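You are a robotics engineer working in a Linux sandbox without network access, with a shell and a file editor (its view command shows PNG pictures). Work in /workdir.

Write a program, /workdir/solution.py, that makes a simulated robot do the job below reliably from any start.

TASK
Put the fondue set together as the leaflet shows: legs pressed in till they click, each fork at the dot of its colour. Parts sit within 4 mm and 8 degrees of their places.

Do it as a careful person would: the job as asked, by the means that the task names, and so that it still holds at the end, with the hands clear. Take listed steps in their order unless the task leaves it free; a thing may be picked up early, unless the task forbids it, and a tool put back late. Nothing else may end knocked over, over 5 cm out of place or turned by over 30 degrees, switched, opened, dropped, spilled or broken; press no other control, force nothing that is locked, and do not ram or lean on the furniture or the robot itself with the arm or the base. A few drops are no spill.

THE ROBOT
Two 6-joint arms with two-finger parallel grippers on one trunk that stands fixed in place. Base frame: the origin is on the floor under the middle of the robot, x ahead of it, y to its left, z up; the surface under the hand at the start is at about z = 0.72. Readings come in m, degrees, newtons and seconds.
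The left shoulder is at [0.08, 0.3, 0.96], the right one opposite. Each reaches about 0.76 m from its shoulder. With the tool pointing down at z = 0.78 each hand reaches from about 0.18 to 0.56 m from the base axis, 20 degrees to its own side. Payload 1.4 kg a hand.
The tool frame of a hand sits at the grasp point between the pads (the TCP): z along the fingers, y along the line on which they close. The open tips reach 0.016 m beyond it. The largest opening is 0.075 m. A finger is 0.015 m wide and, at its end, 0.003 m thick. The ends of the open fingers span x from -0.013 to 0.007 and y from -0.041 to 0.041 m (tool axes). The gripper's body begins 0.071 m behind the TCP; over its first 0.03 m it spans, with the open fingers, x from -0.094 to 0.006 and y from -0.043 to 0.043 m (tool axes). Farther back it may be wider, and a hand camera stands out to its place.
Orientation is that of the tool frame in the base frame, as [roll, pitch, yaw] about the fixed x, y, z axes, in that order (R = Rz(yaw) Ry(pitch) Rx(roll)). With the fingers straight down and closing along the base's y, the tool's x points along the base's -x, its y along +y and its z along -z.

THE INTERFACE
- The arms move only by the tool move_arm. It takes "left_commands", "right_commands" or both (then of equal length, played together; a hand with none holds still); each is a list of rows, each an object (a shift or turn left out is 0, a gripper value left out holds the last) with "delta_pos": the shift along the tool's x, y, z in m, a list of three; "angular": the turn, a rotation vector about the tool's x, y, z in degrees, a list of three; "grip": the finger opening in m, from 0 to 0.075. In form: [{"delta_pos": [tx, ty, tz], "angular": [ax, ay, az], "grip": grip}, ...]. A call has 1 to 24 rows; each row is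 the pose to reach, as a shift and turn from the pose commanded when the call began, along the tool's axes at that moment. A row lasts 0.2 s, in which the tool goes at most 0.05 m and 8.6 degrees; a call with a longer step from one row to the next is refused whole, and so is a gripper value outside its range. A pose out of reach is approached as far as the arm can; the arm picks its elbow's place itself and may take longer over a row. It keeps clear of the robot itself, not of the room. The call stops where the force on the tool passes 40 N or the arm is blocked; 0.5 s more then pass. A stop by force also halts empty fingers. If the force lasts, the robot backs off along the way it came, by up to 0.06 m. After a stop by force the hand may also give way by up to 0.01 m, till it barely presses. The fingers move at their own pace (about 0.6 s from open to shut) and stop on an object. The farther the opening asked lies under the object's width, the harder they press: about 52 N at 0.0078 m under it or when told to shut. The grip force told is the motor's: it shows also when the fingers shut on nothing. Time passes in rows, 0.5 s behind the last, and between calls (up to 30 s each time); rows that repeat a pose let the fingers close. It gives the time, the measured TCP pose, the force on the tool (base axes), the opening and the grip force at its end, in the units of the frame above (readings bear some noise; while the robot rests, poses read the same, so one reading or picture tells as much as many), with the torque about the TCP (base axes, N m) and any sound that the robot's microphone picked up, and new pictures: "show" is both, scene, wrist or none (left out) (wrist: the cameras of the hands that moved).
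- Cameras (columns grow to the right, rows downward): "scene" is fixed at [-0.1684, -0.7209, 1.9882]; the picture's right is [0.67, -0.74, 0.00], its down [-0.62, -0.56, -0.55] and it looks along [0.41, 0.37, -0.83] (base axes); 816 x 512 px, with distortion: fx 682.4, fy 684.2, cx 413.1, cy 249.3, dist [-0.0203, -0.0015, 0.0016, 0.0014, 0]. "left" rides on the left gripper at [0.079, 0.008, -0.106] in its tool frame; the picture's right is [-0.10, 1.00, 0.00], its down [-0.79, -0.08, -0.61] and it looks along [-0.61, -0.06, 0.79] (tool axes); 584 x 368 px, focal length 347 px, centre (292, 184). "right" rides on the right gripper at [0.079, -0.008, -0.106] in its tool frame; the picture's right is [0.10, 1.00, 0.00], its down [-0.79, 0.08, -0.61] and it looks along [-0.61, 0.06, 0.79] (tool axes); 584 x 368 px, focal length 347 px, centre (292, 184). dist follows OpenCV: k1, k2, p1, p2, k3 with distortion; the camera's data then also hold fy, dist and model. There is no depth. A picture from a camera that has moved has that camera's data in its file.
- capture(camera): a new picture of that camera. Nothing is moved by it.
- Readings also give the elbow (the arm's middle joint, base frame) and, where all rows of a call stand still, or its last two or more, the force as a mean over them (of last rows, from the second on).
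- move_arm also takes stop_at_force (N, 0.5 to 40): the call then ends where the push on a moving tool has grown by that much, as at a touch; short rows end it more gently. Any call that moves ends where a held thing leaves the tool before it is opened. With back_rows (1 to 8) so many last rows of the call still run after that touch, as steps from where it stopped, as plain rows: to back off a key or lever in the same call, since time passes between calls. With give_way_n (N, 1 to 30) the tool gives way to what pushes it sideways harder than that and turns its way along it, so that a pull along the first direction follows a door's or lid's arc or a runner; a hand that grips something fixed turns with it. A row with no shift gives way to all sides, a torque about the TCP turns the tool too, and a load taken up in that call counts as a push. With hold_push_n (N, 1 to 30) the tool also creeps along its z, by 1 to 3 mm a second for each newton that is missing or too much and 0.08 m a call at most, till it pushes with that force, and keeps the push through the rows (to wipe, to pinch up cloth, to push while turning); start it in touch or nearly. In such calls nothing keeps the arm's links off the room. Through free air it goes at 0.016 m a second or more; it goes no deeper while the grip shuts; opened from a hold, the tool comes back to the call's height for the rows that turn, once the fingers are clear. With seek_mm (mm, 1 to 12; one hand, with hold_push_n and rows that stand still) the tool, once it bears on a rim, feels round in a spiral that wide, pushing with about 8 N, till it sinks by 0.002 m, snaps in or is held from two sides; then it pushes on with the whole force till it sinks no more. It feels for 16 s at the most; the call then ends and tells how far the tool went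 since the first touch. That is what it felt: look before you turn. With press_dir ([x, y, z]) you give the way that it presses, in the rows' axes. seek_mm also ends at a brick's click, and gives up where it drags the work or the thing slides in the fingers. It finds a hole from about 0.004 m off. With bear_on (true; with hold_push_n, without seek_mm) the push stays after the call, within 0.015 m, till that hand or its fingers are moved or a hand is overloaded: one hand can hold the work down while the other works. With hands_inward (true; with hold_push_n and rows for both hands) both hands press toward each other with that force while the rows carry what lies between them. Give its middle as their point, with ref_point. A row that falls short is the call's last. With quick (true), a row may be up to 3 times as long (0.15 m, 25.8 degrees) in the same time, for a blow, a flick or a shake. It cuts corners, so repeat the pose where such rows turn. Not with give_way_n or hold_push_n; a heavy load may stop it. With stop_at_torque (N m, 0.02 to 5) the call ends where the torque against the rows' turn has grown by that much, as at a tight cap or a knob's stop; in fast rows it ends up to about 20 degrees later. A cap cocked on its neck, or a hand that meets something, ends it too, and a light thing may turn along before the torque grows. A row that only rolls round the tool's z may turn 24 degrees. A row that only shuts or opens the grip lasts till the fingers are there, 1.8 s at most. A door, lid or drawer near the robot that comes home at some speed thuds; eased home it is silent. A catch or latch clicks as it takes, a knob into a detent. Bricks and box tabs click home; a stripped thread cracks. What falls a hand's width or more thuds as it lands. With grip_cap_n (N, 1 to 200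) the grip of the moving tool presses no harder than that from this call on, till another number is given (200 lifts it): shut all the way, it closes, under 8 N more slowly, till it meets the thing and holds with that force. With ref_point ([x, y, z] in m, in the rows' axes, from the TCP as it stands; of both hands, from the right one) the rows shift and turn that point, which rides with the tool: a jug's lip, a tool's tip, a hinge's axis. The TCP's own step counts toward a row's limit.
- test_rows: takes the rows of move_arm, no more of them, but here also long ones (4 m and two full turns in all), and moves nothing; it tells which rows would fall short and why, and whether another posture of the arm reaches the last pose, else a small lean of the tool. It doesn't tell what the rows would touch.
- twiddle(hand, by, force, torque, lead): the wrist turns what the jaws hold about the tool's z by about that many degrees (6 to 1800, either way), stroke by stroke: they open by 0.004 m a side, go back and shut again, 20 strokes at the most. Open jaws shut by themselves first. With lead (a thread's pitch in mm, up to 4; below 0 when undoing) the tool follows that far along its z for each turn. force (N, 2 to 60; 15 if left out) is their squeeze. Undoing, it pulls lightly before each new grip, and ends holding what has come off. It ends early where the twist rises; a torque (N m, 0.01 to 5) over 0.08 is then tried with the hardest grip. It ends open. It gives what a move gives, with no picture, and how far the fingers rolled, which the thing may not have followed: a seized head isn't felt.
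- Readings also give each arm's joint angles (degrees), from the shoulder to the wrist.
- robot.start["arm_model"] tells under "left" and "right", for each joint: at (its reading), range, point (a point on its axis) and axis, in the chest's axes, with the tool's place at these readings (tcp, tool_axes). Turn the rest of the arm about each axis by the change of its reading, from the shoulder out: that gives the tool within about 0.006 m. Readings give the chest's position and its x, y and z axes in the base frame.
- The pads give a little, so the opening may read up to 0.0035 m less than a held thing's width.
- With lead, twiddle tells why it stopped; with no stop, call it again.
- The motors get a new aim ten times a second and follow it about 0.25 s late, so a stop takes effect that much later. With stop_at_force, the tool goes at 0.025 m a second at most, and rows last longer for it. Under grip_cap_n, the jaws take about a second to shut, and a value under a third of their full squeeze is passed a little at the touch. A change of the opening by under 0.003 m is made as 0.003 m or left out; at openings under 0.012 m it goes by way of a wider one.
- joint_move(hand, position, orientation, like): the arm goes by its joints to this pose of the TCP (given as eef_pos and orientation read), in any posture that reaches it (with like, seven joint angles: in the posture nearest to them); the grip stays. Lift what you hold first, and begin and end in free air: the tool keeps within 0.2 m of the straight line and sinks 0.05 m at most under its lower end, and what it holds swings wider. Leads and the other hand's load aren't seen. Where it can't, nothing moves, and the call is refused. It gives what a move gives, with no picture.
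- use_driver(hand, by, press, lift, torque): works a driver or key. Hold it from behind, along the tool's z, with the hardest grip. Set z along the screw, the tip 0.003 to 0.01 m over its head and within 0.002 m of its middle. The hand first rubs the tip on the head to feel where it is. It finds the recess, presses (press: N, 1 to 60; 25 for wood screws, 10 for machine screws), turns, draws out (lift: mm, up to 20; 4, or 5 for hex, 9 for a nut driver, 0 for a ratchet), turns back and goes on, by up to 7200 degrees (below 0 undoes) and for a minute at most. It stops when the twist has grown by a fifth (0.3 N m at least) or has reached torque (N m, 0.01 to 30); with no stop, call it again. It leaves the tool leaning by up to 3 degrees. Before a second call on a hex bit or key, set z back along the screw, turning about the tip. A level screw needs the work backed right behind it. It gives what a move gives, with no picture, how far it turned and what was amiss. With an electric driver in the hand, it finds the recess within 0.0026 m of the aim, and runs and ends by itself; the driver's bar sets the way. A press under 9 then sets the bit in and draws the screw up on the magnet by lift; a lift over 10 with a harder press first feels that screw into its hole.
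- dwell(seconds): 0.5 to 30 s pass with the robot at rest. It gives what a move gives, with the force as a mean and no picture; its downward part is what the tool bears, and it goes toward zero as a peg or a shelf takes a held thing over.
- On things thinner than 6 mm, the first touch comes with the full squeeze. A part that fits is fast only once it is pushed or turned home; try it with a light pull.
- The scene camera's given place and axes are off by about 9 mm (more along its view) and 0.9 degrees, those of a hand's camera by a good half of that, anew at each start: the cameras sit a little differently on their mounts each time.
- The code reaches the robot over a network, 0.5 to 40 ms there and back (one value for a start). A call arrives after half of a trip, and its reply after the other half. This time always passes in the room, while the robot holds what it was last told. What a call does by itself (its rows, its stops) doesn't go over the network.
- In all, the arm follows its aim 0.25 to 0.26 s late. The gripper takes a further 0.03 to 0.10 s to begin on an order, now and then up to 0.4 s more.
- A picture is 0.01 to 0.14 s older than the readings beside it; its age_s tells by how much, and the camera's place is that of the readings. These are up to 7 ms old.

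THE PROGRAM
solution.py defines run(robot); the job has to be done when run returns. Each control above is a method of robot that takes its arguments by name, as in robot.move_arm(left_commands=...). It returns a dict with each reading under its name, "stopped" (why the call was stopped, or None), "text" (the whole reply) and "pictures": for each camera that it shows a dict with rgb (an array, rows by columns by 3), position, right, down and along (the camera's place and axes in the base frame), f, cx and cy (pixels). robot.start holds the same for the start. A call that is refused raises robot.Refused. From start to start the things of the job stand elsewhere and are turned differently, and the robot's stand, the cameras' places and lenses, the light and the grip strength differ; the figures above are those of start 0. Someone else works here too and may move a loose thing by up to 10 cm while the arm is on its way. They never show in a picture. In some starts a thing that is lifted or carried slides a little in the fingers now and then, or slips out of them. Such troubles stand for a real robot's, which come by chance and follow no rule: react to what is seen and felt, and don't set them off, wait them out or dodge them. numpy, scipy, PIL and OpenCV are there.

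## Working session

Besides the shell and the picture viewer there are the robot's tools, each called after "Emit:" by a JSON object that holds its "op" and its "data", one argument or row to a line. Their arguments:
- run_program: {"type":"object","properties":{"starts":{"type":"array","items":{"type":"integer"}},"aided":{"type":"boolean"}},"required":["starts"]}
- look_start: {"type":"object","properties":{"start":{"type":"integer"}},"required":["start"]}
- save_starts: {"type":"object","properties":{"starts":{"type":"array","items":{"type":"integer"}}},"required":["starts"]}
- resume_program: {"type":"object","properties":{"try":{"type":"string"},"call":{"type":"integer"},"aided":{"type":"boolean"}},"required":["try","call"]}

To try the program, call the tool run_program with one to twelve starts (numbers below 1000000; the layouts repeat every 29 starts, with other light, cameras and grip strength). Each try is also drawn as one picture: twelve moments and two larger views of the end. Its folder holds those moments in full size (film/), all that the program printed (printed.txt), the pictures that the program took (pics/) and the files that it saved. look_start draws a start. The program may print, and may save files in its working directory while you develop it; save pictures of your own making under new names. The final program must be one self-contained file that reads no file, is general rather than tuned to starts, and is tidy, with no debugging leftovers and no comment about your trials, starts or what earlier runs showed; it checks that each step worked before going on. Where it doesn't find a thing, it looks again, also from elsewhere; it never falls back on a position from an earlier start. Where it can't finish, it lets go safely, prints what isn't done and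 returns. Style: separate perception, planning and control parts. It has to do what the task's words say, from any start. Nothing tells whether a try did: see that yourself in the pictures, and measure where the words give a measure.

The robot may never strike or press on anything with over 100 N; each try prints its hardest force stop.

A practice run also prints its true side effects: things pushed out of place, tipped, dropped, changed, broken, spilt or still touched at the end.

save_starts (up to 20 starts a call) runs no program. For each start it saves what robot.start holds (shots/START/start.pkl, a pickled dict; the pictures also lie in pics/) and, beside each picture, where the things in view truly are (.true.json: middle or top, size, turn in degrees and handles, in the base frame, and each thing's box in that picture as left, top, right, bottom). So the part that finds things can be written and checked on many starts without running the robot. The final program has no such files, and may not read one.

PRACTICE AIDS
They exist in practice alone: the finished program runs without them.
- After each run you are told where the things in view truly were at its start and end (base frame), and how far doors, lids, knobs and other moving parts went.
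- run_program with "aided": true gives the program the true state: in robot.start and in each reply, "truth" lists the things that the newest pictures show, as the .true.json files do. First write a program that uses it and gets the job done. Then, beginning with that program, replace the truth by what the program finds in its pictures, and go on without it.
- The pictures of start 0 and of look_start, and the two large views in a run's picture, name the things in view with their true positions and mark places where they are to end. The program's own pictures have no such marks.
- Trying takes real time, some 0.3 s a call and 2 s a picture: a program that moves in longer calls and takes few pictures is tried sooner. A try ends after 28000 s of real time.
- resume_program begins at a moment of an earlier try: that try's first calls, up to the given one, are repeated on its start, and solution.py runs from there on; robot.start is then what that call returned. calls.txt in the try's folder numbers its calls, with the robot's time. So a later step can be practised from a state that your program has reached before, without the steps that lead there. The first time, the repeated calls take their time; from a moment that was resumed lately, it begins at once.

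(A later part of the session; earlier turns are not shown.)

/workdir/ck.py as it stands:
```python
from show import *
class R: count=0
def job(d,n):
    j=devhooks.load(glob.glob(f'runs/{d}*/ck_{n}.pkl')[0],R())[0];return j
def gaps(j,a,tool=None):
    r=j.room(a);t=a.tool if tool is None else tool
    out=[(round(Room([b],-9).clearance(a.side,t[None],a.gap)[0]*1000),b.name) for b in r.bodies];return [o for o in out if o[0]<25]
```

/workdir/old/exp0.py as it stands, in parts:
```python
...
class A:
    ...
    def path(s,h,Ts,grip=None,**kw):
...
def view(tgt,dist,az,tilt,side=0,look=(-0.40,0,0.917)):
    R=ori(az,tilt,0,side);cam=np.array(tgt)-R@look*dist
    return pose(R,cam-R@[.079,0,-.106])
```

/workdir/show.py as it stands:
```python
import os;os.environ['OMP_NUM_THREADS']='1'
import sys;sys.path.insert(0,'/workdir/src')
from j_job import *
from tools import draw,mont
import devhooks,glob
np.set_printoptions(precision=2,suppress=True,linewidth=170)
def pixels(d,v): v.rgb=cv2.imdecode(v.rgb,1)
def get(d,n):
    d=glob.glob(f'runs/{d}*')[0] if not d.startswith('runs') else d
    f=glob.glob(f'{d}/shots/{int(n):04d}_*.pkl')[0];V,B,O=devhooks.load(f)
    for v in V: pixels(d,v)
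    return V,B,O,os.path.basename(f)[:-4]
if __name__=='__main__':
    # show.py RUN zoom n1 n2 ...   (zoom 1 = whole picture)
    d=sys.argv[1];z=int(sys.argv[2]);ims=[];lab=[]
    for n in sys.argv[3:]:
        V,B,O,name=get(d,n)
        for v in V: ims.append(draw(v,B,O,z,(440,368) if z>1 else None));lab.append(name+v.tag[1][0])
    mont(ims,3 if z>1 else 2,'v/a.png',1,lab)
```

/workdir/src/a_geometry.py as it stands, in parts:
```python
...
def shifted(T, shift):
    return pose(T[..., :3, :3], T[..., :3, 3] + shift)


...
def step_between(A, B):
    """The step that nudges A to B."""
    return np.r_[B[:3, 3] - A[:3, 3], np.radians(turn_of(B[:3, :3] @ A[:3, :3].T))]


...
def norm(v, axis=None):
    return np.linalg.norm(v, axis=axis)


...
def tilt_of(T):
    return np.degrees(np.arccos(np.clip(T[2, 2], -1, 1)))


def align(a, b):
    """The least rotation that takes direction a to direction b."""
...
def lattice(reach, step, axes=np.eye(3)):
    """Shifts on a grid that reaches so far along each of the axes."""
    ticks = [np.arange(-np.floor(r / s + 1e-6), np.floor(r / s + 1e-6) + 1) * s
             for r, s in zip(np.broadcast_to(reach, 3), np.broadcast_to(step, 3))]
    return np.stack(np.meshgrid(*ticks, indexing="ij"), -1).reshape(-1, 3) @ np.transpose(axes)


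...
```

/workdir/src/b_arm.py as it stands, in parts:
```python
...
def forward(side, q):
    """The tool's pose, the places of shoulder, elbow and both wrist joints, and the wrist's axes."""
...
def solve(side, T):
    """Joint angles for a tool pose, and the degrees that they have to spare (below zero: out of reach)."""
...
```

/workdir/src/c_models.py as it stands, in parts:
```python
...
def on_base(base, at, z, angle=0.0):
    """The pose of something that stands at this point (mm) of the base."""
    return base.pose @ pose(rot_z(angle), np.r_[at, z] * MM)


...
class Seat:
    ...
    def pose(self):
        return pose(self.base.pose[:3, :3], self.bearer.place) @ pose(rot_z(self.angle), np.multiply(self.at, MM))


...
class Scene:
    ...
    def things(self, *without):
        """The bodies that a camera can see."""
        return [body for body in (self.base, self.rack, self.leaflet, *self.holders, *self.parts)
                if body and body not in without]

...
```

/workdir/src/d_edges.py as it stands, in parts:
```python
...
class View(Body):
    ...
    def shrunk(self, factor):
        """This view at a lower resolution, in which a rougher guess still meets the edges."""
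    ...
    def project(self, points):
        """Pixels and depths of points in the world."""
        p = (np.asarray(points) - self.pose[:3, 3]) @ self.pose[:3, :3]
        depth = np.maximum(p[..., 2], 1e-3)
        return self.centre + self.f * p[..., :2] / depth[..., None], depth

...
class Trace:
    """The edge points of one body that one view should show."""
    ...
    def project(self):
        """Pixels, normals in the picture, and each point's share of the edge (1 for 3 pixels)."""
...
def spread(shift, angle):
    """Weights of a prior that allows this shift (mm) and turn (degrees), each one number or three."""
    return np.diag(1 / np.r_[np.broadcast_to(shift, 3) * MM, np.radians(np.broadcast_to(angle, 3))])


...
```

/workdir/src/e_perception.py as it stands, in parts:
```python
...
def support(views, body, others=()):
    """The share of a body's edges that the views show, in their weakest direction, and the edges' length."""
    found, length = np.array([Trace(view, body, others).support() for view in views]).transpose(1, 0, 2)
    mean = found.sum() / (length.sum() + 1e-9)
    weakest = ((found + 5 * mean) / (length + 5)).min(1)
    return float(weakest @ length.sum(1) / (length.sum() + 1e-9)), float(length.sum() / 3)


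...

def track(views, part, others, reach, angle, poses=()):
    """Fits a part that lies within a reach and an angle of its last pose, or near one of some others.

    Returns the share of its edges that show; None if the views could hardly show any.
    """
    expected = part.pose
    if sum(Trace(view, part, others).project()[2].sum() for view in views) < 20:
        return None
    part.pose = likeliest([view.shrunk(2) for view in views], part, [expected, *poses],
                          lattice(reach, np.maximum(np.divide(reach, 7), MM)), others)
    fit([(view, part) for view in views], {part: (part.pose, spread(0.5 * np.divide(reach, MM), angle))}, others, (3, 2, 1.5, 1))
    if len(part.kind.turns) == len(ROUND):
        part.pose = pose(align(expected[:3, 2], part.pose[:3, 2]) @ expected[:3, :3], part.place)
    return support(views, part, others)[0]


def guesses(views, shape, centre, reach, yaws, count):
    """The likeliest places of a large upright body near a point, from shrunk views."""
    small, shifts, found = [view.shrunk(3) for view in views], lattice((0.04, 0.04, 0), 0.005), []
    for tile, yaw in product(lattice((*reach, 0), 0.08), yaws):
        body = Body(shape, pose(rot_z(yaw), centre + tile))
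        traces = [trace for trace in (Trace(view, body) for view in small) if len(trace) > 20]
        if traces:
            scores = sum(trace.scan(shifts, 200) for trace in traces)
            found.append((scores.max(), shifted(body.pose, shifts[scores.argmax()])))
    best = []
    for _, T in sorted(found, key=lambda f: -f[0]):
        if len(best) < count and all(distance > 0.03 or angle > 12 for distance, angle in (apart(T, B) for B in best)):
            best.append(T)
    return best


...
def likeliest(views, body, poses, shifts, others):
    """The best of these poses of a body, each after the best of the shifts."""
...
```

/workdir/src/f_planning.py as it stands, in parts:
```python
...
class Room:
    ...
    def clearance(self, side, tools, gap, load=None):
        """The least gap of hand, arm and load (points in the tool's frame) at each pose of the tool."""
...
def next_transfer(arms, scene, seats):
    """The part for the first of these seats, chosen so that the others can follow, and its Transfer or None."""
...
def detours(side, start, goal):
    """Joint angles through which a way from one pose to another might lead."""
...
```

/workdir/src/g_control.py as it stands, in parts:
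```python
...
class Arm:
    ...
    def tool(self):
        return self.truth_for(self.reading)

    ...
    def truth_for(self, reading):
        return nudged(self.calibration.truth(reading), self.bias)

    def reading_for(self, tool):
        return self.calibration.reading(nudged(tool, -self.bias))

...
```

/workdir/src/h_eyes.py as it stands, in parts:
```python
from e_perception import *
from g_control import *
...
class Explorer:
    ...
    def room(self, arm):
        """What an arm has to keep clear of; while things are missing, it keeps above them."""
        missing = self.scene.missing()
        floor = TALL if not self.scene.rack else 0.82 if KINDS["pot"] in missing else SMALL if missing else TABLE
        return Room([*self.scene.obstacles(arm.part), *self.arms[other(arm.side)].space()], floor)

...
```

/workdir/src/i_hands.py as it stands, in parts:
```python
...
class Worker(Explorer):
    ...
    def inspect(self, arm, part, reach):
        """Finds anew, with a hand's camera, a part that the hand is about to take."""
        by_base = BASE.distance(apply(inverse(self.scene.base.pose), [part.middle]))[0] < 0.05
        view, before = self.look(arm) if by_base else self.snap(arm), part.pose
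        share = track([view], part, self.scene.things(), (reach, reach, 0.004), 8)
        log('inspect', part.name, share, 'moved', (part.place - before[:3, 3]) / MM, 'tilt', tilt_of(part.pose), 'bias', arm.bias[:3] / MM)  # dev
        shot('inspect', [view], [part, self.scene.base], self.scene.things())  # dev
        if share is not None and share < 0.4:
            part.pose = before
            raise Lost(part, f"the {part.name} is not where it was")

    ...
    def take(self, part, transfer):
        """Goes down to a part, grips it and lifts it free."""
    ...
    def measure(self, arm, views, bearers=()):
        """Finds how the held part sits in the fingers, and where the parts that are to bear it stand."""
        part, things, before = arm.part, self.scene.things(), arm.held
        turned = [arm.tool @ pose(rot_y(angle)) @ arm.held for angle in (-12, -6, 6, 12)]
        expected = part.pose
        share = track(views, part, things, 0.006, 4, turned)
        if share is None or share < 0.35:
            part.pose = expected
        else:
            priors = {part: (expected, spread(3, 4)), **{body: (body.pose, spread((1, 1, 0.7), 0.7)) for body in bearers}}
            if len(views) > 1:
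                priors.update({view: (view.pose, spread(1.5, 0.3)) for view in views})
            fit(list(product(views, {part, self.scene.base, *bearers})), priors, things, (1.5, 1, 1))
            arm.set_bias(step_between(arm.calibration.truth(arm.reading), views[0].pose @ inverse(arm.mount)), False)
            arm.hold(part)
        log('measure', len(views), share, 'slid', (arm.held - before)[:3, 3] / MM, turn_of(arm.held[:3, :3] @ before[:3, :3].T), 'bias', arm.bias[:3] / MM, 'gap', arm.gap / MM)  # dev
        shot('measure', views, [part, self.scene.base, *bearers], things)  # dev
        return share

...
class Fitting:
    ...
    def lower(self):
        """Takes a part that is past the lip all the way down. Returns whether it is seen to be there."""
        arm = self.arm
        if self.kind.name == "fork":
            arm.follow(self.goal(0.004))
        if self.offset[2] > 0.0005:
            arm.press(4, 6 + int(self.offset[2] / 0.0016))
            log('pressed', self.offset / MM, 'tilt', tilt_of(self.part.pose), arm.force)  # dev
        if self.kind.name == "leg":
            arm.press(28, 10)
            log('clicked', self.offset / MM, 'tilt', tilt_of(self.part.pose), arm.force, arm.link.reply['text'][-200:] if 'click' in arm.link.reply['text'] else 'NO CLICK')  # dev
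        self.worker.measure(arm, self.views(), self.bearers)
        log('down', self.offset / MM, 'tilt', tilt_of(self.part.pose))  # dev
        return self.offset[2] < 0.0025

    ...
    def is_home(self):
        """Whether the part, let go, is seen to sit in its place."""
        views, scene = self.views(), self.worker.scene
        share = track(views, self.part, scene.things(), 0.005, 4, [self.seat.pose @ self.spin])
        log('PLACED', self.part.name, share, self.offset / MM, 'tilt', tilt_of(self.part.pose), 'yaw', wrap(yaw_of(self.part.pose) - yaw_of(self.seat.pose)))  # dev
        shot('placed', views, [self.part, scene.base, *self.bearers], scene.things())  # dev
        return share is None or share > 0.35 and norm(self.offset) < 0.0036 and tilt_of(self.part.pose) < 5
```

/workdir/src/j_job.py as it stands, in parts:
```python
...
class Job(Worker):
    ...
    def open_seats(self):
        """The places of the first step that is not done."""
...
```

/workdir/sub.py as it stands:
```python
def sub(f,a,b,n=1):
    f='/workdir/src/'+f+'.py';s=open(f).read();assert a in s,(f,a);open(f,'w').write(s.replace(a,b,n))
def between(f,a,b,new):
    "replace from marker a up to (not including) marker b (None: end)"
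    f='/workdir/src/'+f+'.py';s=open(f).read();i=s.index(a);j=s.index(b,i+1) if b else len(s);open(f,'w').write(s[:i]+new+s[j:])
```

```bash
cd /workdir; cat > /tmp/e.py <<'EOF'
import sys;sys.path.insert(0,'/workdir')
from sub import *
between('e_perception','def track(','def guesses','''def track(views, part, others, reach, angle, poses=()):
    """Fits a part that lies at its last pose, or else within a reach of it or of one of some others.

    Returns the share of its edges that show; None if the views could hardly show any.
    """
    expected, best = part.pose, (-1.0, None)
    if sum(Trace(view, part, others).project()[2].sum() for view in views) < 20:
        return None
    step = np.maximum(np.divide(reach, 7), MM)
    coarse = [view.shrunk(int(np.clip(1.4 * step.max() * view.f / norm(view.place - part.middle), 1, 4))) for view in views]
    for start, doubt in ((expected, 0), (likeliest(coarse, part, [expected, *poses], lattice(reach, step), others), 0.05)):
        part.pose = start
        fit([(view, part) for view in views], {part: (start, spread(0.4 * np.divide(reach, MM), angle))}, others, (3, 2, 1.5, 1))
        best = max(best, (support(views, part, others)[0] - doubt, part.pose), key=lambda b: b[0])
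    part.pose = best[1]
    if len(part.kind.turns) == len(ROUND):
        part.pose = pose(align(expected[:3, 2], part.pose[:3, 2]) @ expected[:3, :3], part.place)
    return best[0]


''')
sub('e_perception','''    return float(weakest @ length.sum(1) / (length.sum() + 1e-9)), float(length.sum() / 3)''','''    weights = np.sqrt(length.sum(1))
    return float(weakest @ weights / (weights.sum() + 1e-9)), float(length.sum() / 3)''')
sub('i_hands','''(reach, reach, 0.004), 8)''','''(reach, reach, 0.004), 1 if part.stuck else 8)''')
sub('i_hands','''        share = track(views, part, things, 0.006, 4, turned)''','''        share = track(views, part, things, 0.006, 3, turned)''')
sub('i_hands','''priors = {part: (expected, spread(3, 4))''','''priors = {part: (part.pose, spread(2, 2))''')
sub('i_hands','''        share = track(views, self.part, scene.things(), 0.005, 4, [self.seat.pose @ self.spin])''','''        left_at, self.part.pose = self.part.pose, self.seat.pose @ self.spin
        share = track(views, self.part, scene.things(), 0.006, 3, [left_at])''')
sub('i_hands','''arm.link.reply['text'][-200:] if 'click' in arm.link.reply['text'] else 'NO CLICK')''','''re.findall('heard.*', arm.link.reply['text']))''')
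EOF
python3 /tmp/e.py; cat > src/devcfg.py <<'EOF'
RESUME="/workdir/runs/018_start17/ck_437.pkl"
STOP=None
EOF
python3 - <<'EOF'
from show import *
for n in (370,408,448,474):
    V,B,O,name=get('018',n);p=B[0];T=p.pose
    if n==474: p.pose=on_base(B[1],SOCKETS[2],BOARD)
    s=track(V,p,O,.006,3);print(name,s,(p.place-T[:3,3])/MM,tilt_of(p.pose),p.place-on_base(B[1],SOCKETS[2],BOARD)[:3,3])
EOF
```

```text
0370_measure 0.7094846702261403 [-0.12  0.02  0.02] 0.9984105004567672 [0.2  0.38 0.01]
0408_measure 0.6485724953576806 [-0.34  0.03  0.24] 4.114871949354148 [0.19 0.48 0.01]
0448_measure 0.7138486080548657 [-0.26  0.06  0.01] 3.825959589948282 [0.19 0.43 0.01]
0474_placed 0.8024748275695407 [-3.13  4.04  3.73] 0.4592052641348158 [-0.  0.  0.]
```

Emit:
{"op": "resume_program", "data": {
  "try": "018_start17",
  "call": 437
}}

```text
start 17: the program ran to its end; ended at 853 s after 142 calls; force stops 0; side effects: none; picture: runs/019_start17/film.png
truly, at the start (base frame, m): fondue base middle [0.435, -0.11, 0.799], turned -90.0 degrees; fondue burner middle [0.608, -0.306, 0.744], turned 147.0 degrees; fuel tin middle [0.3, -0.31, 0.747], turned -90.0 degrees; burner cover middle [0.47, -0.31, 0.742], turned -90.0 degrees; flame snuffer middle [0.38, -0.31, 0.742], turned -90.0 degrees; pot ring middle [0.342, -0.425, 0.736], turned -90.0 degrees; fondue pot middle [0.403, 0.296, 0.767], turned 127.0 degrees; splash guard middle [0.52, -0.43, 0.741], turned -90.0 degrees; sauce cup middle [0.272, 0.091, 0.746], turned 165.0 degrees; sauce cup middle [0.365, 0.105, 0.746], turned 171.0 degrees; sauce cup middle [0.492, 0.129, 0.746], turned 179.0 degrees; sauce cup middle [0.667, -0.051, 0.737], turned -33.0 degrees; red fondue fork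 middle [0.413, -0.537, 0.835], turned -90.0 degrees; orange fondue fork middle [0.305, -0.537, 0.835], turned -90.0 degrees; yellow fondue fork middle [0.485, -0.537, 0.835], turned -90.0 degrees; green fondue fork middle [0.341, -0.537, 0.835], turned -90.0 degrees
truly, at the end (base frame, m): fondue base middle [0.436, -0.111, 0.799], turned -90.0 degrees; fondue burner middle [0.418, -0.11, 0.762], turned 179.0 degrees; burner cover middle [0.417, -0.111, 0.782], turned -63.0 degrees; flame snuffer middle [0.416, -0.112, 0.803], turned -60.0 degrees; pot ring middle [0.343, -0.425, 0.736], turned -90.0 degrees; fondue pot middle [0.404, 0.296, 0.767], turned 127.0 degrees; splash guard middle [0.52, -0.43, 0.741], turned -90.0 degrees; sauce cup middle [0.331, -0.223, 0.764], turned 147.0 degrees; sauce cup middle [0.416, -0.224, 0.764], turned 103.0 degrees; sauce cup middle [0.416, 0.002, 0.764], turned 173.0 degrees; sauce cup middle [0.667, -0.051, 0.737], turned -33.0 degrees; red fondue fork middle [0.413, -0.537, 0.835], turned -90.0 degrees; orange fondue fork middle [0.305, -0.537, 0.835], turned -90.0 degrees; yellow fondue fork middle [0.485, -0.537, 0.835], turned -90.0 degrees; green fondue fork middle [0.341, -0.537, 0.835], turned -90.0 degrees; blue fondue fork middle [0.449, -0.537, 0.835], turned -90.0 degrees
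19_start17/src/h_eyes.py", line 38, in go
    raise Trouble(f"no clear way for the {arm.side} arm")
g_control.Trouble: no clear way for the right arm
```

```bash
cd /workdir; ./lg 019 "====|hover|pecked|pressed|clicked|down|PLACED|Trouble|FOUND|CHECK|inspect|gap |line [0-9]" 140 | grep -v measure
```

```text
[437] ==== leg left 0.14 from [582.2,261.9,729.0] lean 30.00 grip [-4.9,0.0,61.3] open 31.40
[441] inspect leg 0.76 moved [-1.2,-0.3,0.7] tilt 0.08
[444] inspect leg 0.71 moved [-1.1,-0.2,0.6] tilt 0.42
[446] gap 11.10 11.40 58.80 [2.2,0.9,2.2]
[454] hover [-1.3,0.5,27.2] tilt 1.96
[460] hover [0.1,0.3,17.5] tilt 0.99
[465] pecked [0.0,-0.5,0.8] tilt 0.04 [0.8,-0.4,7.8]
[466] pressed [0.4,-0.4,1.4] tilt 0.05 [-0.2,-0.3,5.6]
[467] clicked [-0.6,0.9,-4.8] tilt 0.11 [-6.2,9.2,28.9] ['heard: snap']
[469] down [0.0,-0.1,0.8] tilt 0.31
[474] PLACED leg 0.75 [0.2,0.7,0.6] tilt 0.29 yaw -50.00
[476] CHECKPOINT leg cpu 10 t 691
[476] ==== cup right 0.04 from [364.9,106.9,729.4] lean 11.02 grip [-5.1,0.0,35.3] open 73.00
[482] inspect cup 0.65 moved [-0.0,-1.6,-0.8] tilt 0.37
[485] inspect cup 0.61 moved [0.9,-0.5,0.7] tilt 0.86
[487] gap 51.00 53.00 58.50 [-1.4,-1.6,-0.1]
[497] hover [-1.7,2.0,17.3] tilt 0.95
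[500] hover [-0.0,0.7,7.0] tilt 0.54
[503] pecked [-0.8,-0.0,-0.2] tilt 0.19 [-1.1,0.9,6.8]
[505] down [-1.0,-0.0,0.4] tilt 0.25
[509] PLACED cup 0.66 [-1.5,0.1,1.1] tilt 0.83 yaw -70.00
[513] CHECKPOINT cup cpu 21 t 752
[513] ==== cup left 0.01 from [491.3,129.8,729.4] lean 10.73 grip [-5.1,0.0,35.3] open 73.00
[517] inspect cup 0.75 moved [0.7,0.5,-0.2] tilt 0.14
[519] inspect cup 0.73 moved [0.5,1.0,-0.3] tilt 0.30
[521] gap 52.10 53.00 58.90 [-2.5,0.3,0.5]
[528] hover [-3.2,1.6,16.4] tilt 0.26
[534] hover [-0.5,-1.9,7.1] tilt 0.51
[536] pecked [-0.7,0.5,-1.4] tilt 0.37 [1.3,-1.9,8.5]
[538] down [-0.1,0.2,-0.6] tilt 0.34
[542] PLACED cup 0.67 [0.1,0.4,-0.5] tilt 0.47 yaw -0.00
[544] CHECKPOINT cup cpu 30 t 798
[544] ==== cup right 0.04 from [270.9,91.7,729.5] lean 11.26 grip [-5.1,0.0,35.3] open 73.00
[549] inspect cup 0.66 moved [-0.6,-0.2,-0.5] tilt 0.27
[552] inspect cup 0.66 moved [0.0,0.4,-0.2] tilt 0.36
[554] gap 50.50 53.00 58.80 [-1.5,-2.2,1.7]
[562] hover [-3.7,-0.1,17.4] tilt 1.32
[566] hover [0.4,-0.6,5.4] tilt 0.55
[568] pecked [-0.2,0.3,0.8] tilt 0.10 [-0.5,-0.3,0.2]
[569] pressed [-0.1,0.6,-1.0] tilt 0.10 [0.3,-0.4,6.6]
[571] down [-0.9,-0.3,0.2] tilt 0.59
[575] PLACED cup 0.63 [-1.3,-0.4,1.1] tilt 1.32 yaw -20.00
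[578] CHECKPOINT cup cpu 38 t 851
[578] ==== cup right 1.57 from [668.0,-50.2,720.6] lean 50.61 grip [-5.0,0.0,38.2] open 73.00
[579] Trouble no clear way for the right arm
  File "solution.py", line 13, in run
  File "/workdir/runs/019_start17/src/j_job.py", line 82, in run
  File "/workdir/runs/019_start17/src/j_job.py", line 66, in recover
  File "/workdir/runs/019_start17/src/j_job.py", line 79, in run
  File "/workdir/runs/019_start17/src/j_job.py", line 56, in fill
  File "/workdir/runs/019_start17/src/i_hands.py", line 37, in approach
  File "/workdir/runs/019_start17/src/h_eyes.py", line 38, in go
    raise Trouble(f"no clear way for the {arm.side} arm")
g_control.Trouble: no clear way for the right arm
```

```bash
cd /workdir; python3 - <<'EOF'
from ck import *
import time
j=job('019',578);seats=j.open_seats();t=time.time();part,tr=next_transfer(list(j.arms.values()),j.scene,seats);print(time.time()-t)
a=j.arms[tr.side];g=shifted(tr.take.tool,tr.take.away)
print(tr.take.tool[:3,3],tr.take.away,tr.take.lift,solve(a.side,a.reading_for(g)),a.joints,a.tool[:3,3],j.arms['left'].tool[:3,3])
print(gaps(j,a,g),gaps(j,a))
from f_planning import detours
q=detours(a.side,a.reading,a.reading_for(g));T=forward(a.side,q)[0];c=j.room(a).clearance(a.side,T,.073)
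for x,y in zip(T,c): print(x[:3,3],round(y*1000))
EOF
```

```text
0.41600871086120605
[ 0.66 -0.05  0.76] [0.   0.   0.02] [0.   0.   0.03] (array([ 14.87,  75.44,  39.19,  22.55,  53.49, -29.93]), np.float64(14.15099556097804)) [ 14.89  12.85 131.45  25.05  82.61 -19.39] [ 0.32 -0.23  0.81] [0.32 0.45 1.03]
[(11, 'base'), (16, 'cup')] [(12, 'cup')]
[ 0.32 -0.22  0.83] 30
[ 0.29 -0.23  0.83] 30
[ 0.22 -0.25  0.83] -19
[ 0.32 -0.22  0.87] 30
[ 0.29 -0.23  0.87] 30
[ 0.22 -0.25  0.87] -19
[ 0.32 -0.22  0.92] 30
[ 0.29 -0.23  0.92] 30
[ 0.22 -0.25  0.92] -11
[ 0.32 -0.22  0.98] 30
[ 0.29 -0.23  0.98] 30
[ 0.22 -0.25  0.98] 30
[ 0.37 -0.21  0.85] 18
[ 0.37 -0.21  0.92] 30
[ 0.37 -0.21  0.98] 30
[ 0.32 -0.23  0.85] 30
[ 0.31 -0.24  0.9 ] 30
[ 0.38 -0.21  1.03] 30
[ 0.49 -0.17  1.03] 30
[ 0.66 -0.06  0.82] 6
[ 0.63 -0.07  0.82] -16
[ 0.56 -0.1   0.82] -17
[ 0.66 -0.06  0.85] 2
[ 0.63 -0.07  0.85] -14
[ 0.56 -0.1   0.85] 5
[ 0.63 -0.07  0.9 ] 17
[ 0.56 -0.1   0.9 ] 21
[ 0.63 -0.07  0.96] 30
[ 0.56 -0.1   0.96] 30
[ 0.65 -0.08  0.81] -9
[ 0.63 -0.12  0.84] -8
[ 0.37 -0.18  1.03] 30
[ 0.48 -0.13  1.03] 30
[ 0.53 -0.13  0.84] -9
[ 0.5  -0.14  0.84] -3
[ 0.43 -0.17  0.84] 18
[ 0.53 -0.13  0.87] -6
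[ 0.5  -0.14  0.87] 6
[ 0.43 -0.17  0.87] 30
[ 0.53 -0.13  0.92] 30
[ 0.5  -0.14  0.92] 30
[ 0.43 -0.17  0.92] 30
[ 0.53 -0.13  0.98] 30
[ 0.5  -0.14  0.98] 30
[ 0.43 -0.17  0.98] 30
[ 0.58 -0.11  0.85] -9
[ 0.58 -0.11  0.92] 30
[ 0.52 -0.15  0.85] -9
[ 0.51 -0.17  0.89] 2
[ 0.37 -0.19  1.03] 30
[ 0.48 -0.15  1.03] 30
```

```bash
cd /workdir; cat > /tmp/e.py <<'EOF'
import sys;sys.path.insert(0,'/workdir')
from sub import *
between('f_planning','def route(','SIGHT =','''def creep_out(arm, tool, room, gap, load):
    """Joint angles along a chain of short steps that leads from a tight spot up into the open."""
    dice, chain, reading = np.random.default_rng(0), [], arm.reading_for(tool)
    for _ in range(9):
        shifts, turns = dice.normal(0, 0.013, (150, 3)) + UP * 0.012, Rotation.from_rotvec(dice.normal(0, 0.05, (150, 3)))
        q, slack = solve(arm.side, pose(turns.as_matrix() @ reading[:3, :3], reading[:3, 3] + shifts))
        tools = pose(turns.as_matrix() @ tool[:3, :3], tool[:3, 3] + shifts)[slack > SLACK][:50]
        if not len(tools):
            break
        k = np.argmax(0.03 * np.log(np.clip(room.clearance(arm.side, tools, gap, load), 1e-5, 0.022)) + tools[:, 2, 3])
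        chain.append(q[slack > SLACK][k])
        tool, reading = tools[k], forward(arm.side, chain[-1])[0]
    return np.reshape(chain, (-1, 6))


class Roadmap:
    """Postures of an arm, the first two being the ends of a way, and the search for that way among them."""

    def __init__(self, arm, q, room, gap, load, cruise):
        self.side, self.q, self.room, self.gap, self.load, self.cruise = arm.side, q, room, gap, load, cruise
        nodes = forward(arm.side, q)[0]
        self.ends, self.own = nodes[:2], arm.own
        self.errors = np.array([step_between(T, arm.truth_for(T)) for T in nodes])
        self.at_ends = room.clearance(arm.side, np.array([arm.truth_for(T) for T in self.ends]), gap, load)
        self.own_at_ends = min(self.own.clearance(arm.side, self.ends, gap).min() - MM, 0.004)
        self.lengths = norm(nodes[:, None, :3, 3] - nodes[:, :3, 3], axis=2) + 0.0015 * np.abs(q[:, None] - q).max(2)

    def is_clear(self, a, b, margin):
        """Whether a leg keeps the margin and the cruising height; near the ends it may be tighter and lower."""
        share = np.linspace(0, 1, 3 + int(self.lengths[a, b] / 0.018))[:, None]
        read = forward(self.side, self.q[a] + (self.q[b] - self.q[a]) * share)[0]
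        error = self.errors[a] + (self.errors[b] - self.errors[a]) * share
        tools = pose(Rotation.from_rotvec(error[:, 3:]).as_matrix() @ read[:, :3, :3], read[:, :3, 3] + error[:, :3])
        offsets = read[:, None, :3, 3] - self.ends[:, :3, 3]
        lowest = self.ends[:, 2, 3] + self.errors[:2, 2] + 0.6 * norm(offsets[..., :2], axis=2) - 0.008
        needed = np.minimum(self.at_ends * 0.7, self.at_ends - MM) + 0.2 * norm(offsets, axis=2) * margin / 0.02
        return ((tools[:, 2, 3] >= np.minimum(lowest.min(1), self.cruise)).all()
                and (self.room.clearance(self.side, tools, self.gap, self.load) >= np.minimum(needed.min(1), margin)).all()
                and (self.own.clearance(self.side, read, self.gap) >= self.own_at_ends).all())

    def search(self, margin):
        """The postures at the corners of the shortest clear way, or None."""
        costs, passed = self.lengths + 0.05, set()
        for _ in range(300):
            before = dijkstra(costs, indices=1, return_predecessors=True)[1]
            if before[0] < 0:
                break
            way = [0]
            while way[-1] != 1:
                way.append(before[way[-1]])
            for a, b in sorted(set(zip(way, way[1:])) - passed, key=min):
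                if not self.is_clear(a, b, margin):
                    costs[a, b] = costs[b, a] = 0
                    break
                passed.add((a, b))
            else:
                return self.q[way]
        return None


def route(arm, goal, room, gap, load=None, cruise=0.81):
    """The joint angles at the corners of a clear way to a pose of the tool, or None."""
    ends = np.array([arm.reading, arm.reading_for(goal)])
    q = np.vstack([solve(arm.side, ends)[0], detours(arm.side, *ends)])
    for margin, is_tight in ((0.02, False), (0.014, True), (0.009, False), (0.005, False)):
        if is_tight:
            q = np.vstack([q, *(creep_out(arm, T, room, gap, load) for T in (arm.tool, goal))])
        tools = np.array([arm.truth_for(T) for T in forward(arm.side, q)[0]])
        clearances = room.clearance(arm.side, tools, gap, load)
        free = clearances >= min(0.7 * clearances[:2].min(), clearances[:2].min() - MM, margin)
        corners = Roadmap(arm, q[free], room, gap, load, cruise).search(margin)
        if corners is not None:
            return corners
    return None


''')
EOF
python3 /tmp/e.py; python3 - <<'EOF'
from ck import *
import time
j=job('019',578);seats=j.open_seats();part,tr=next_transfer(list(j.arms.values()),j.scene,seats)
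a=j.arms[tr.side];g=shifted(tr.take.tool,tr.take.away);t=time.time()
c=route(a,g,j.room(a),.073);print(time.time()-t,c);T=forward(a.side,c)[0];print(T[:,:3,3]*1000,j.room(a).clearance(a.side,np.array([a.truth_for(x) for x in T]),.073)*1000)
EOF
```

```text
1.8588659763336182 [[ 14.89  12.85 131.45  25.05  82.61 -19.39]
 [ 13.28  12.96 106.18  34.71  67.33 -26.21]
 [ 15.61  72.48  24.67  34.53  54.51 -29.38]
 [ 14.87  75.44  39.19  22.55  53.49 -29.93]]
[[ 323.4  -222.7   809.2 ]
 [ 429.66 -165.16  922.28]
 [ 676.93  -45.45  892.55]
 [ 662.9   -55.62  791.3 ]] [14.11 30.   21.16 11.35]
```

```bash
cd /workdir; cat > src/devcfg.py <<'EOF'
RESUME="/workdir/runs/019_start17/ck_578.pkl"
STOP=None
EOF
```

```text
(no output)
```

Emit:
{"op": "resume_program", "data": {
  "try": "019_start17",
  "call": 578
}}

```text
start 17: the program ran to its end; ended at 1358 s after 349 calls; force stops 0; side effects: none; picture: runs/020_start17/film.png
truly, at the start (base frame, m): fondue base middle [0.435, -0.11, 0.799], turned -90.0 degrees; fondue burner middle [0.608, -0.306, 0.744], turned 147.0 degrees; fuel tin middle [0.3, -0.31, 0.747], turned -90.0 degrees; burner cover middle [0.47, -0.31, 0.742], turned -90.0 degrees; flame snuffer middle [0.38, -0.31, 0.742], turned -90.0 degrees; pot ring middle [0.342, -0.425, 0.736], turned -90.0 degrees; fondue pot middle [0.403, 0.296, 0.767], turned 127.0 degrees; splash guard middle [0.52, -0.43, 0.741], turned -90.0 degrees; sauce cup middle [0.272, 0.091, 0.746], turned 165.0 degrees; sauce cup middle [0.365, 0.105, 0.746], turned 171.0 degrees; sauce cup middle [0.492, 0.129, 0.746], turned 179.0 degrees; sauce cup middle [0.667, -0.051, 0.737], turned -33.0 degrees; red fondue fork middle [0.413, -0.537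, 0.835], turned -90.0 degrees; orange fondue fork middle [0.305, -0.537, 0.835], turned -90.0 degrees; yellow fondue fork middle [0.485, -0.537, 0.835], turned -90.0 degrees; green fondue fork middle [0.341, -0.537, 0.835], turned -90.0 degrees
truly, at the end (base frame, m): fondue base middle [0.436, -0.11, 0.799], turned -90.0 degrees; fondue burner middle [0.418, -0.11, 0.762], turned 179.0 degrees; burner cover middle [0.417, -0.111, 0.782], turned -63.0 degrees; flame snuffer middle [0.417, -0.112, 0.803], turned -60.0 degrees; pot ring middle [0.343, -0.425, 0.736], turned -90.0 degrees; fondue pot middle [0.404, 0.296, 0.767], turned 127.0 degrees; splash guard middle [0.52, -0.43, 0.741], turned -90.0 degrees; sauce cup middle [0.271, 0.093, 0.746], turned 167.0 degrees; sauce cup middle [0.417, -0.223, 0.764], turned 103.0 degrees; sauce cup middle [0.417, 0.001, 0.764], turned 173.0 degrees; sauce cup middle [0.329, 0.002, 0.764], turned -46.0 degrees; red fondue fork middle [0.558, -0.02, 0.853], turned 20.0 degrees; orange fondue fork middle [0.558, -0.056, 0.853], turned -20.0 degrees; yellow fondue fork middle [0.56, -0.092, 0.853], turned 10.0 degrees; green fondue fork middle [0.655, -0.238, 0.728], turned -25.0 degrees; blue fondue fork middle [0.449, -0.537, 0.835], turned -90.0 degrees
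ir/runs/020_start17/src/j_job.py", line 54, in fill
    raise Trouble(f"no way to bring the {part.name}")
g_control.Trouble: no way to bring the fork
```

```bash
cd /workdir; ./lg 020 "====|hover|pecked|pressed|clicked|down|PLACED|Trouble|FOUND|CHECK|inspect|gap |caps|\] \[" 150 | grep -v measure
```

```text
[578] ==== cup right 1.57 from [668.0,-50.2,720.6] lean 50.61 grip [-5.0,0.0,38.2] open 73.00
[583] inspect cup 0.72 moved [0.5,-0.3,1.4] tilt 0.71
[587] inspect cup 0.69 moved [0.7,-2.1,-1.1] tilt 0.81
[588] at grip [0.1,0.6,0.6] [-0.5,0.2,1.2]
[589] gap 52.10 53.00 58.80 [3.5,0.6,1.1]
[598] hover [-2.7,-2.6,17.9] tilt 3.21
[602] hover [0.1,-1.6,7.5] tilt 0.49
[604] pecked [0.5,1.1,1.8] tilt 0.39 [0.3,-0.5,-0.6]
[608] pecked [1.6,2.8,0.9] tilt 1.06 [0.5,0.3,1.3]
[609] pressed [1.8,2.3,1.3] tilt 1.05 [0.1,-0.1,-0.9]
[611] down [-2.3,-1.3,1.9] tilt 7.76
[616] PLACED cup 0.65 [-1.2,-0.3,-0.3] tilt 0.44 yaw -10.00
[618] CHECKPOINT cup cpu 13 t 916
[623] caps [[15.0,2.0,-15.4],
[623] [2,4,1,5,0,3]
[623] ==== fork right 0.68 from [411.9,-541.4,850.5] lean 40.00 grip [-5.3,0.0,48.5] open 24.60
[626] inspect fork 0.66 moved [-0.9,1.8,1.4] tilt 0.40
[629] inspect fork 0.50 moved [-0.2,-0.0,-0.2] tilt 0.57
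[631] at grip [-0.1,-0.3,-0.6] [-2.0,0.6,0.7]
[632] gap 13.00 13.60 58.80 [-0.1,0.2,0.6]
[646] hover [13.7,8.8,123.3] tilt 5.29
[653] hover [-4.2,-1.0,116.2] tilt 1.42
[660] hover [-2.6,-2.2,116.1] tilt 1.29
[666] pecked [-0.5,0.5,92.1] tilt 0.23 [3.9,1.6,0.8]
[670] pressed [3.7,2.3,-1.7] tilt 1.00 [-0.9,-0.8,5.3]
[672] down [0.0,-0.1,1.5] tilt 0.60
[677] PLACED fork 0.65 [-0.3,1.3,1.8] tilt 0.23 yaw 110.00
[679] CHECKPOINT fork cpu 23 t 1006
[679] ==== fork right 0.11 from [303.6,-541.5,850.5] lean 40.00 grip [-5.3,0.0,48.5] open 33.60
[683] inspect fork 0.58 moved [1.1,1.5,0.0] tilt 0.74
[687] inspect fork 0.52 moved [0.2,-0.1,-0.1] tilt 1.45
[688] at grip [-0.4,-0.1,-0.9] [-1.3,0.6,-0.2]
[689] gap 13.00 13.60 58.90 [-0.6,-0.1,-0.3]
[702] hover [-4.4,-2.2,130.4] tilt 0.53
[709] hover [1.1,-0.2,116.9] tilt 0.37
[712] pecked [-0.4,1.9,91.7] tilt 0.30 [3.3,0.7,0.6]
[716] pressed [2.9,2.2,-1.1] tilt 0.89 [-0.8,-0.5,7.5]
[718] down [1.0,0.9,0.8] tilt 0.81
[723] PLACED fork 0.59 [-1.1,0.9,1.5] tilt 0.34 yaw 70.00
[725] CHECKPOINT fork cpu 29 t 1072
[725] ==== fork right 0.68 from [484.1,-541.3,850.5] lean 40.00 grip [-5.3,0.0,63.5] open 33.60
[729] inspect fork 0.75 moved [-1.7,-2.1,-0.0] tilt 0.43
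[732] inspect fork 0.55 moved [0.6,-0.6,0.6] tilt 0.80
[733] at grip [-0.1,-0.4,-0.8] [2.8,-0.5,0.2]
[734] gap 13.00 13.60 59.00 [-1.1,0.5,-0.1]
[748] hover [-5.0,-0.4,124.5] tilt 3.75
[755] hover [0.1,1.2,112.8] tilt 0.12
[760] pecked [4.5,2.2,113.7] tilt 0.88 [0.5,0.1,4.1]
[764] pecked [0.3,1.2,113.7] tilt 0.19 [3.0,1.7,4.7]
[768] pecked [3.1,2.2,113.3] tilt 0.78 [2.6,0.5,4.9]
[773] hover [-19.5,-5.5,115.9] tilt 6.77
[780] hover [-12.4,-5.8,116.9] tilt 4.62
[785] hover [-2.3,1.0,115.2] tilt 0.82
[789] pecked [-0.6,2.2,92.9] tilt 0.02 [2.2,0.5,2.1]
[793] pressed [5.1,2.5,-1.3] tilt 1.01 [-3.7,-0.5,3.9]
[795] down [1.8,-1.5,1.2] tilt 0.82
[800] PLACED fork 0.75 [-0.3,0.5,0.9] tilt 0.64 yaw 100.00
[802] CHECKPOINT fork cpu 41 t 1178
[802] ==== fork right 0.12 from [339.7,-541.5,850.5] lean 40.00 grip [-5.3,0.0,48.5] open 33.60
[806] inspect fork 0.71 moved [0.2,0.8,0.6] tilt 1.01
[810] inspect fork 0.48 moved [0.1,0.6,-0.1] tilt 1.32
[812] at grip [-0.2,0.0,-1.0] [0.2,0.0,-0.5]
[813] gap 13.00 13.60 59.20 [1.0,-1.1,1.0]
[826] hover [7.7,6.3,123.9] tilt 1.88
[833] hover [1.2,-2.5,115.6] tilt 1.19
[837] pecked [3.2,1.3,114.5] tilt 0.61 [-0.6,0.3,4.1]
[841] pecked [1.0,0.6,114.6] tilt 0.22 [1.5,0.7,6.1]
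[845] pecked [4.5,1.0,114.1] tilt 0.98 [2.2,0.3,7.5]
[850] hover [-11.1,-2.5,115.7] tilt 4.87
[854] hover [-8.5,-2.2,116.0] tilt 3.09
[861] hover [-3.3,-1.7,116.0] tilt 0.87
[867] pecked [3.5,1.4,115.2] tilt 0.69 [-1.7,-0.8,3.9]
[871] pecked [5.7,1.5,114.9] tilt 1.07 [0.5,-1.0,5.7]
[874] pecked [-0.2,1.0,114.9] tilt 0.28 [2.4,0.8,4.5]
[878] pecked [-8.3,-0.6,88.9] tilt 1.39 [2.2,1.0,1.2]
[882] pressed [-3.2,1.8,-0.4] tilt 0.63 [-2.4,-0.3,5.9]
[884] down [-0.7,8.9,-4.0] tilt 1.53
[889] PLACED fork 0.16 [-1.9,-3.7,1.3] tilt 1.80 yaw 49.99
[890] Trouble the fork did not stay in its place
[927] FOUND fork [661.3,-223.3,726.5] 88.46
[927] Trouble no way to bring the fork
    raise Trouble(f"no way to bring the {part.name}")
g_control.Trouble: no way to bring the fork
```

View /workdir/runs/020_start17/film.png

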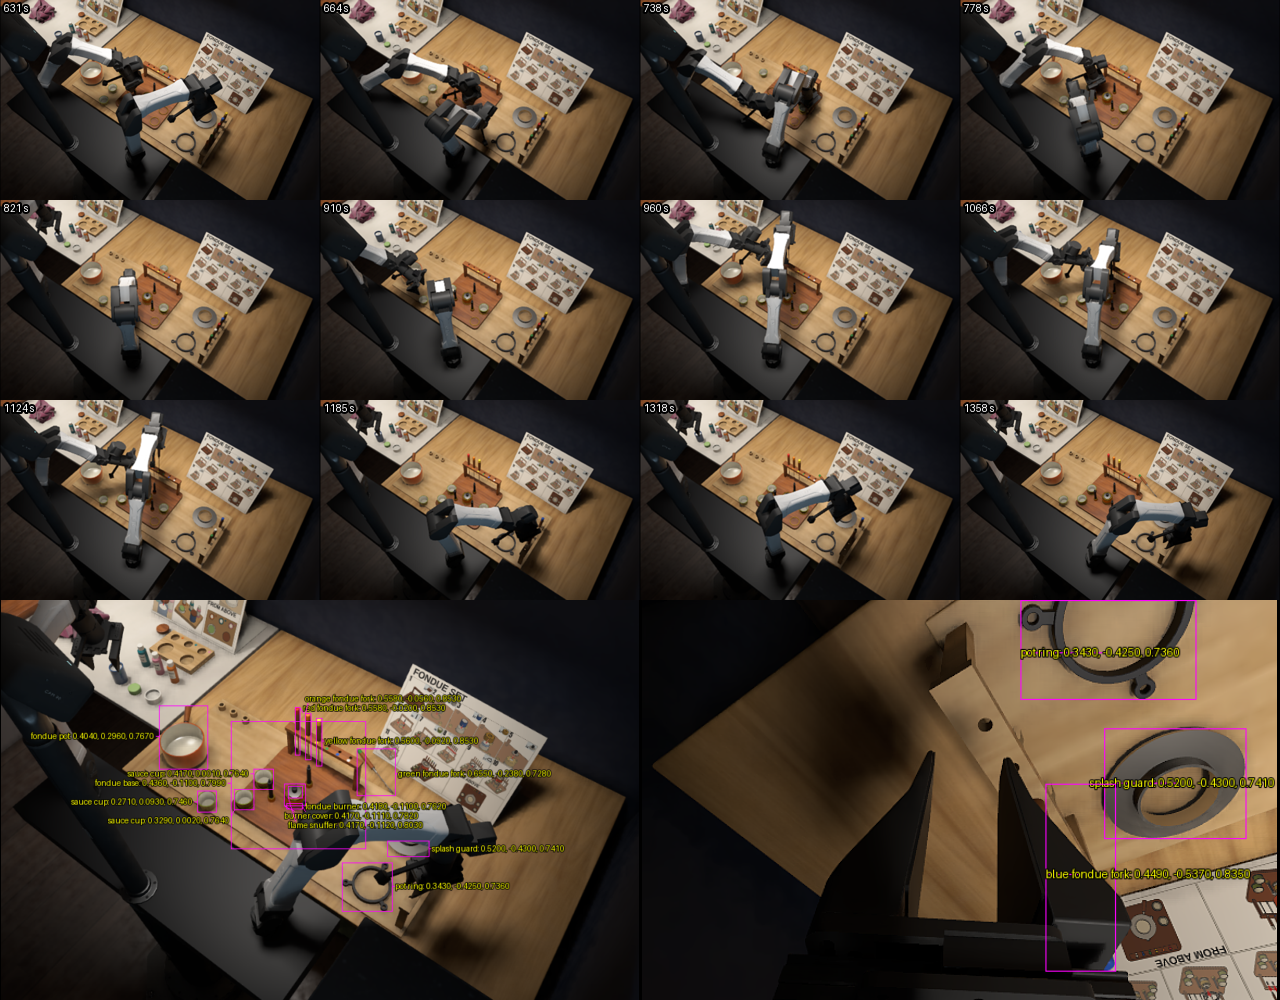

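```bash
cd /workdir; python3 show.py 020 1 826 850; python3 - <<'EOF'
import cv2;print(cv2.imread('/workdir/v/a.png').shape)
EOF
./lg 020 "^\[8[2-8].\] (measure|settled)" 120
```

```text
(1104, 1168, 3)
[826] measure 3 0.57 slid [-2.5,0.6,7.7] [-1.5,-0.5,1.2]
[831] settled [-0.2,-0.4,116.2] tilt 0.15 [-0.1,0.4,-1.6]
[833] measure 2 0.59 slid [-0.7,0.6,1.6] [0.7,-0.8,-0.6]
[836] settled [0.0,-0.4,117.2] tilt 0.10 [-0.2,-0.2,-1.5]
[850] measure 3 0.57 slid [2.8,-0.5,-1.2] [0.3,5.5,-0.2]
[852] settled [0.1,0.3,116.9] tilt 0.04 [-1.4,-0.9,-2.4]
[854] measure 2 0.55 slid [1.3,0.2,0.3] [-0.0,3.0,0.1]
[859] settled [-1.0,-0.4,116.0] tilt 0.12 [-1.2,-0.7,-1.1]
[861] measure 2 0.62 slid [0.3,-0.1,-0.3] [0.1,0.8,-0.1]
[866] settled [-0.1,0.1,116.3] tilt 0.13 [0.9,0.9,0.8]
[884] measure 2 0.35 slid [0.0,0.0,0.0] [0.0,0.0,0.0]
```

View /workdir/v/a.png

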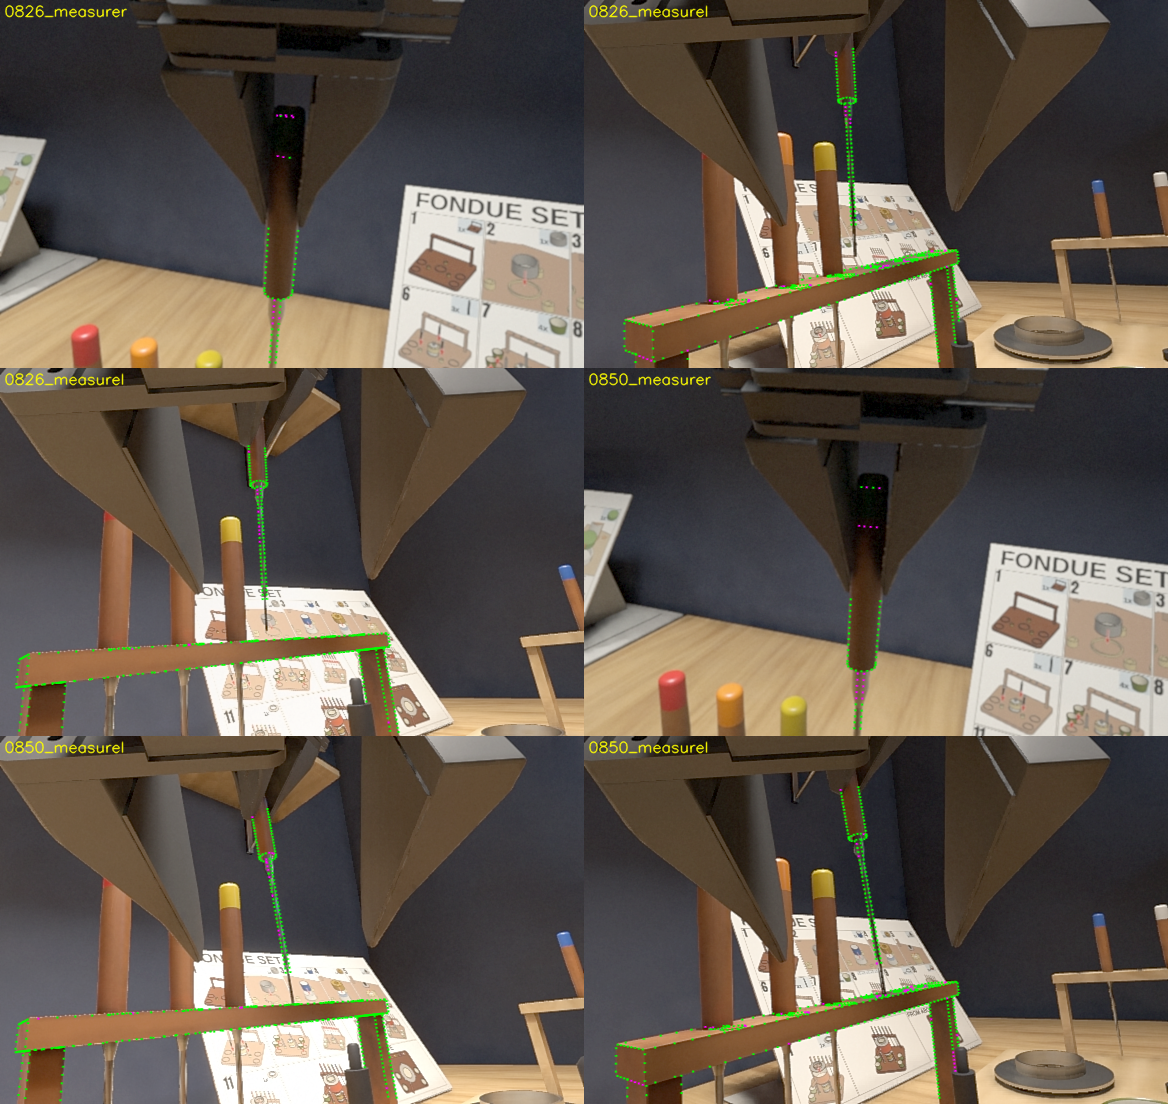

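```bash
cd /workdir; grep -E "^(603|604|605|606|607|608|609|612|613) " runs/020_start17/raw.txt | sed -E 's/left_[a-z_ ]+: [^;]*; //g' | cut -c1-420; python3 show.py 020 2 602 611; grep -A12 caps runs/020_start17/log.txt | tr -d '\n' | cut -c1-400
```

```text
603 move_arm {} [('r', 3)] None | t: 895.5 ; right_eef_pos: [0.3196, 0.0071, 0.7996] ; right_force: [-0.6, -1.0, 0.7] ; right_finger_gap: 0.0521 ; right_grip_force: 58.9
604 move_arm {'hold_push_n': 4, 'press_dir': [0.7855659910234168, -0.010888568636893659, 0.6186820773389483]} [('r', 8)] None | t: 897.7 ; right_eef_pos: [0.3205, 0.0084, 0.795] ; right_force: [0.3, -0.5, -0.6] ; right_mean force: [-1.61, -2.38, 3.83] ; right_finger_gap: 0.0521 ; right_grip_force: 59.1
605 move_arm {} [('r', 1)] None | t: 898.4 ; right_eef_pos: [0.3203, 0.0086, 0.8016] ; right_force: [0.5, -0.1, -2.4] ; right_finger_gap: 0.0521 ; right_grip_force: 58.7
606 move_arm {} [('r', 3)] None | t: 899.5 ; right_eef_pos: [0.3183, 0.0058, 0.7994] ; right_force: [1.2, 0.5, 0.2] ; right_finger_gap: 0.0521 ; right_grip_force: 59.3
607 move_arm {} [('r', 3)] None | t: 900.7 ; right_eef_pos: [0.3199, 0.0062, 0.7995] ; right_force: [0.5, 0.9, -0.2] ; right_finger_gap: 0.0521 ; right_grip_force: 59.2
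608 move_arm {'hold_push_n': 4, 'press_dir': [0.7865878226357504, -0.010719572285297642, 0.6173853642994538]} [('r', 8)] None | t: 902.8 ; right_eef_pos: [0.3213, 0.0095, 0.7942] ; right_force: [0.5, 0.3, 1.3] ; right_mean force: [-1.56, -2.06, 3.77] ; right_finger_gap: 0.0521 ; right_grip_force: 58.9
609 move_arm {'hold_push_n': 4, 'press_dir': [0.7972860598377722, -0.010715759854086895, 0.6035065130378543]} [('r', 6)] None | t: 904.5 ; right_eef_pos: [0.3214, 0.0091, 0.7946] ; right_force: [0.1, -0.1, -0.9] ; right_mean force: [-1.81, -2.25, 4.14] ; right_finger_gap: 0.0521 ; right_grip_force: 58.9
612 move_arm {} [('r', 1)] None | t: 906.8 ; right_eef_pos: [0.3215, 0.0091, 0.7944] ; right_force: [-1.0, -0.6, 1.5] ; right_mean force: [-1.05, -1.05, 1.05] ; right_finger_gap: 0.0672 ; right_grip_force: 0.0
613 move_arm {} [('r', 4)] None | t: 908.1 ; right_eef_pos: [0.3154, 0.0016, 0.806] ; right_force: [0.6, 0.7, -1.5] ; right_finger_gap: 0.0672 ; right_grip_force: 0.1
[623] caps [[15.0,2.0,-15.4],[0.7,5.4,-18.6],[-0.2,-0.3,-10.5],[12.0,-4.6,-18.6],[-14.8,-2.3,-12.2],[14.1,6.8,-7.7]] dots [[-5.4,-0.8,6.1],[-16.2,-2.0,-4.7],[-5.4,6.4,-17.1],[12.5,6.0,-17.3],[13.5,1.6,-18.2],[7.6,-6.2,-5.6]][623] [2,4,1,5,0,3][623] ==== fork right 0.68 from [411.9,-541.4,850.5] lean 40.00 grip [-5.3,0.0,48.5] open 24.60
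```

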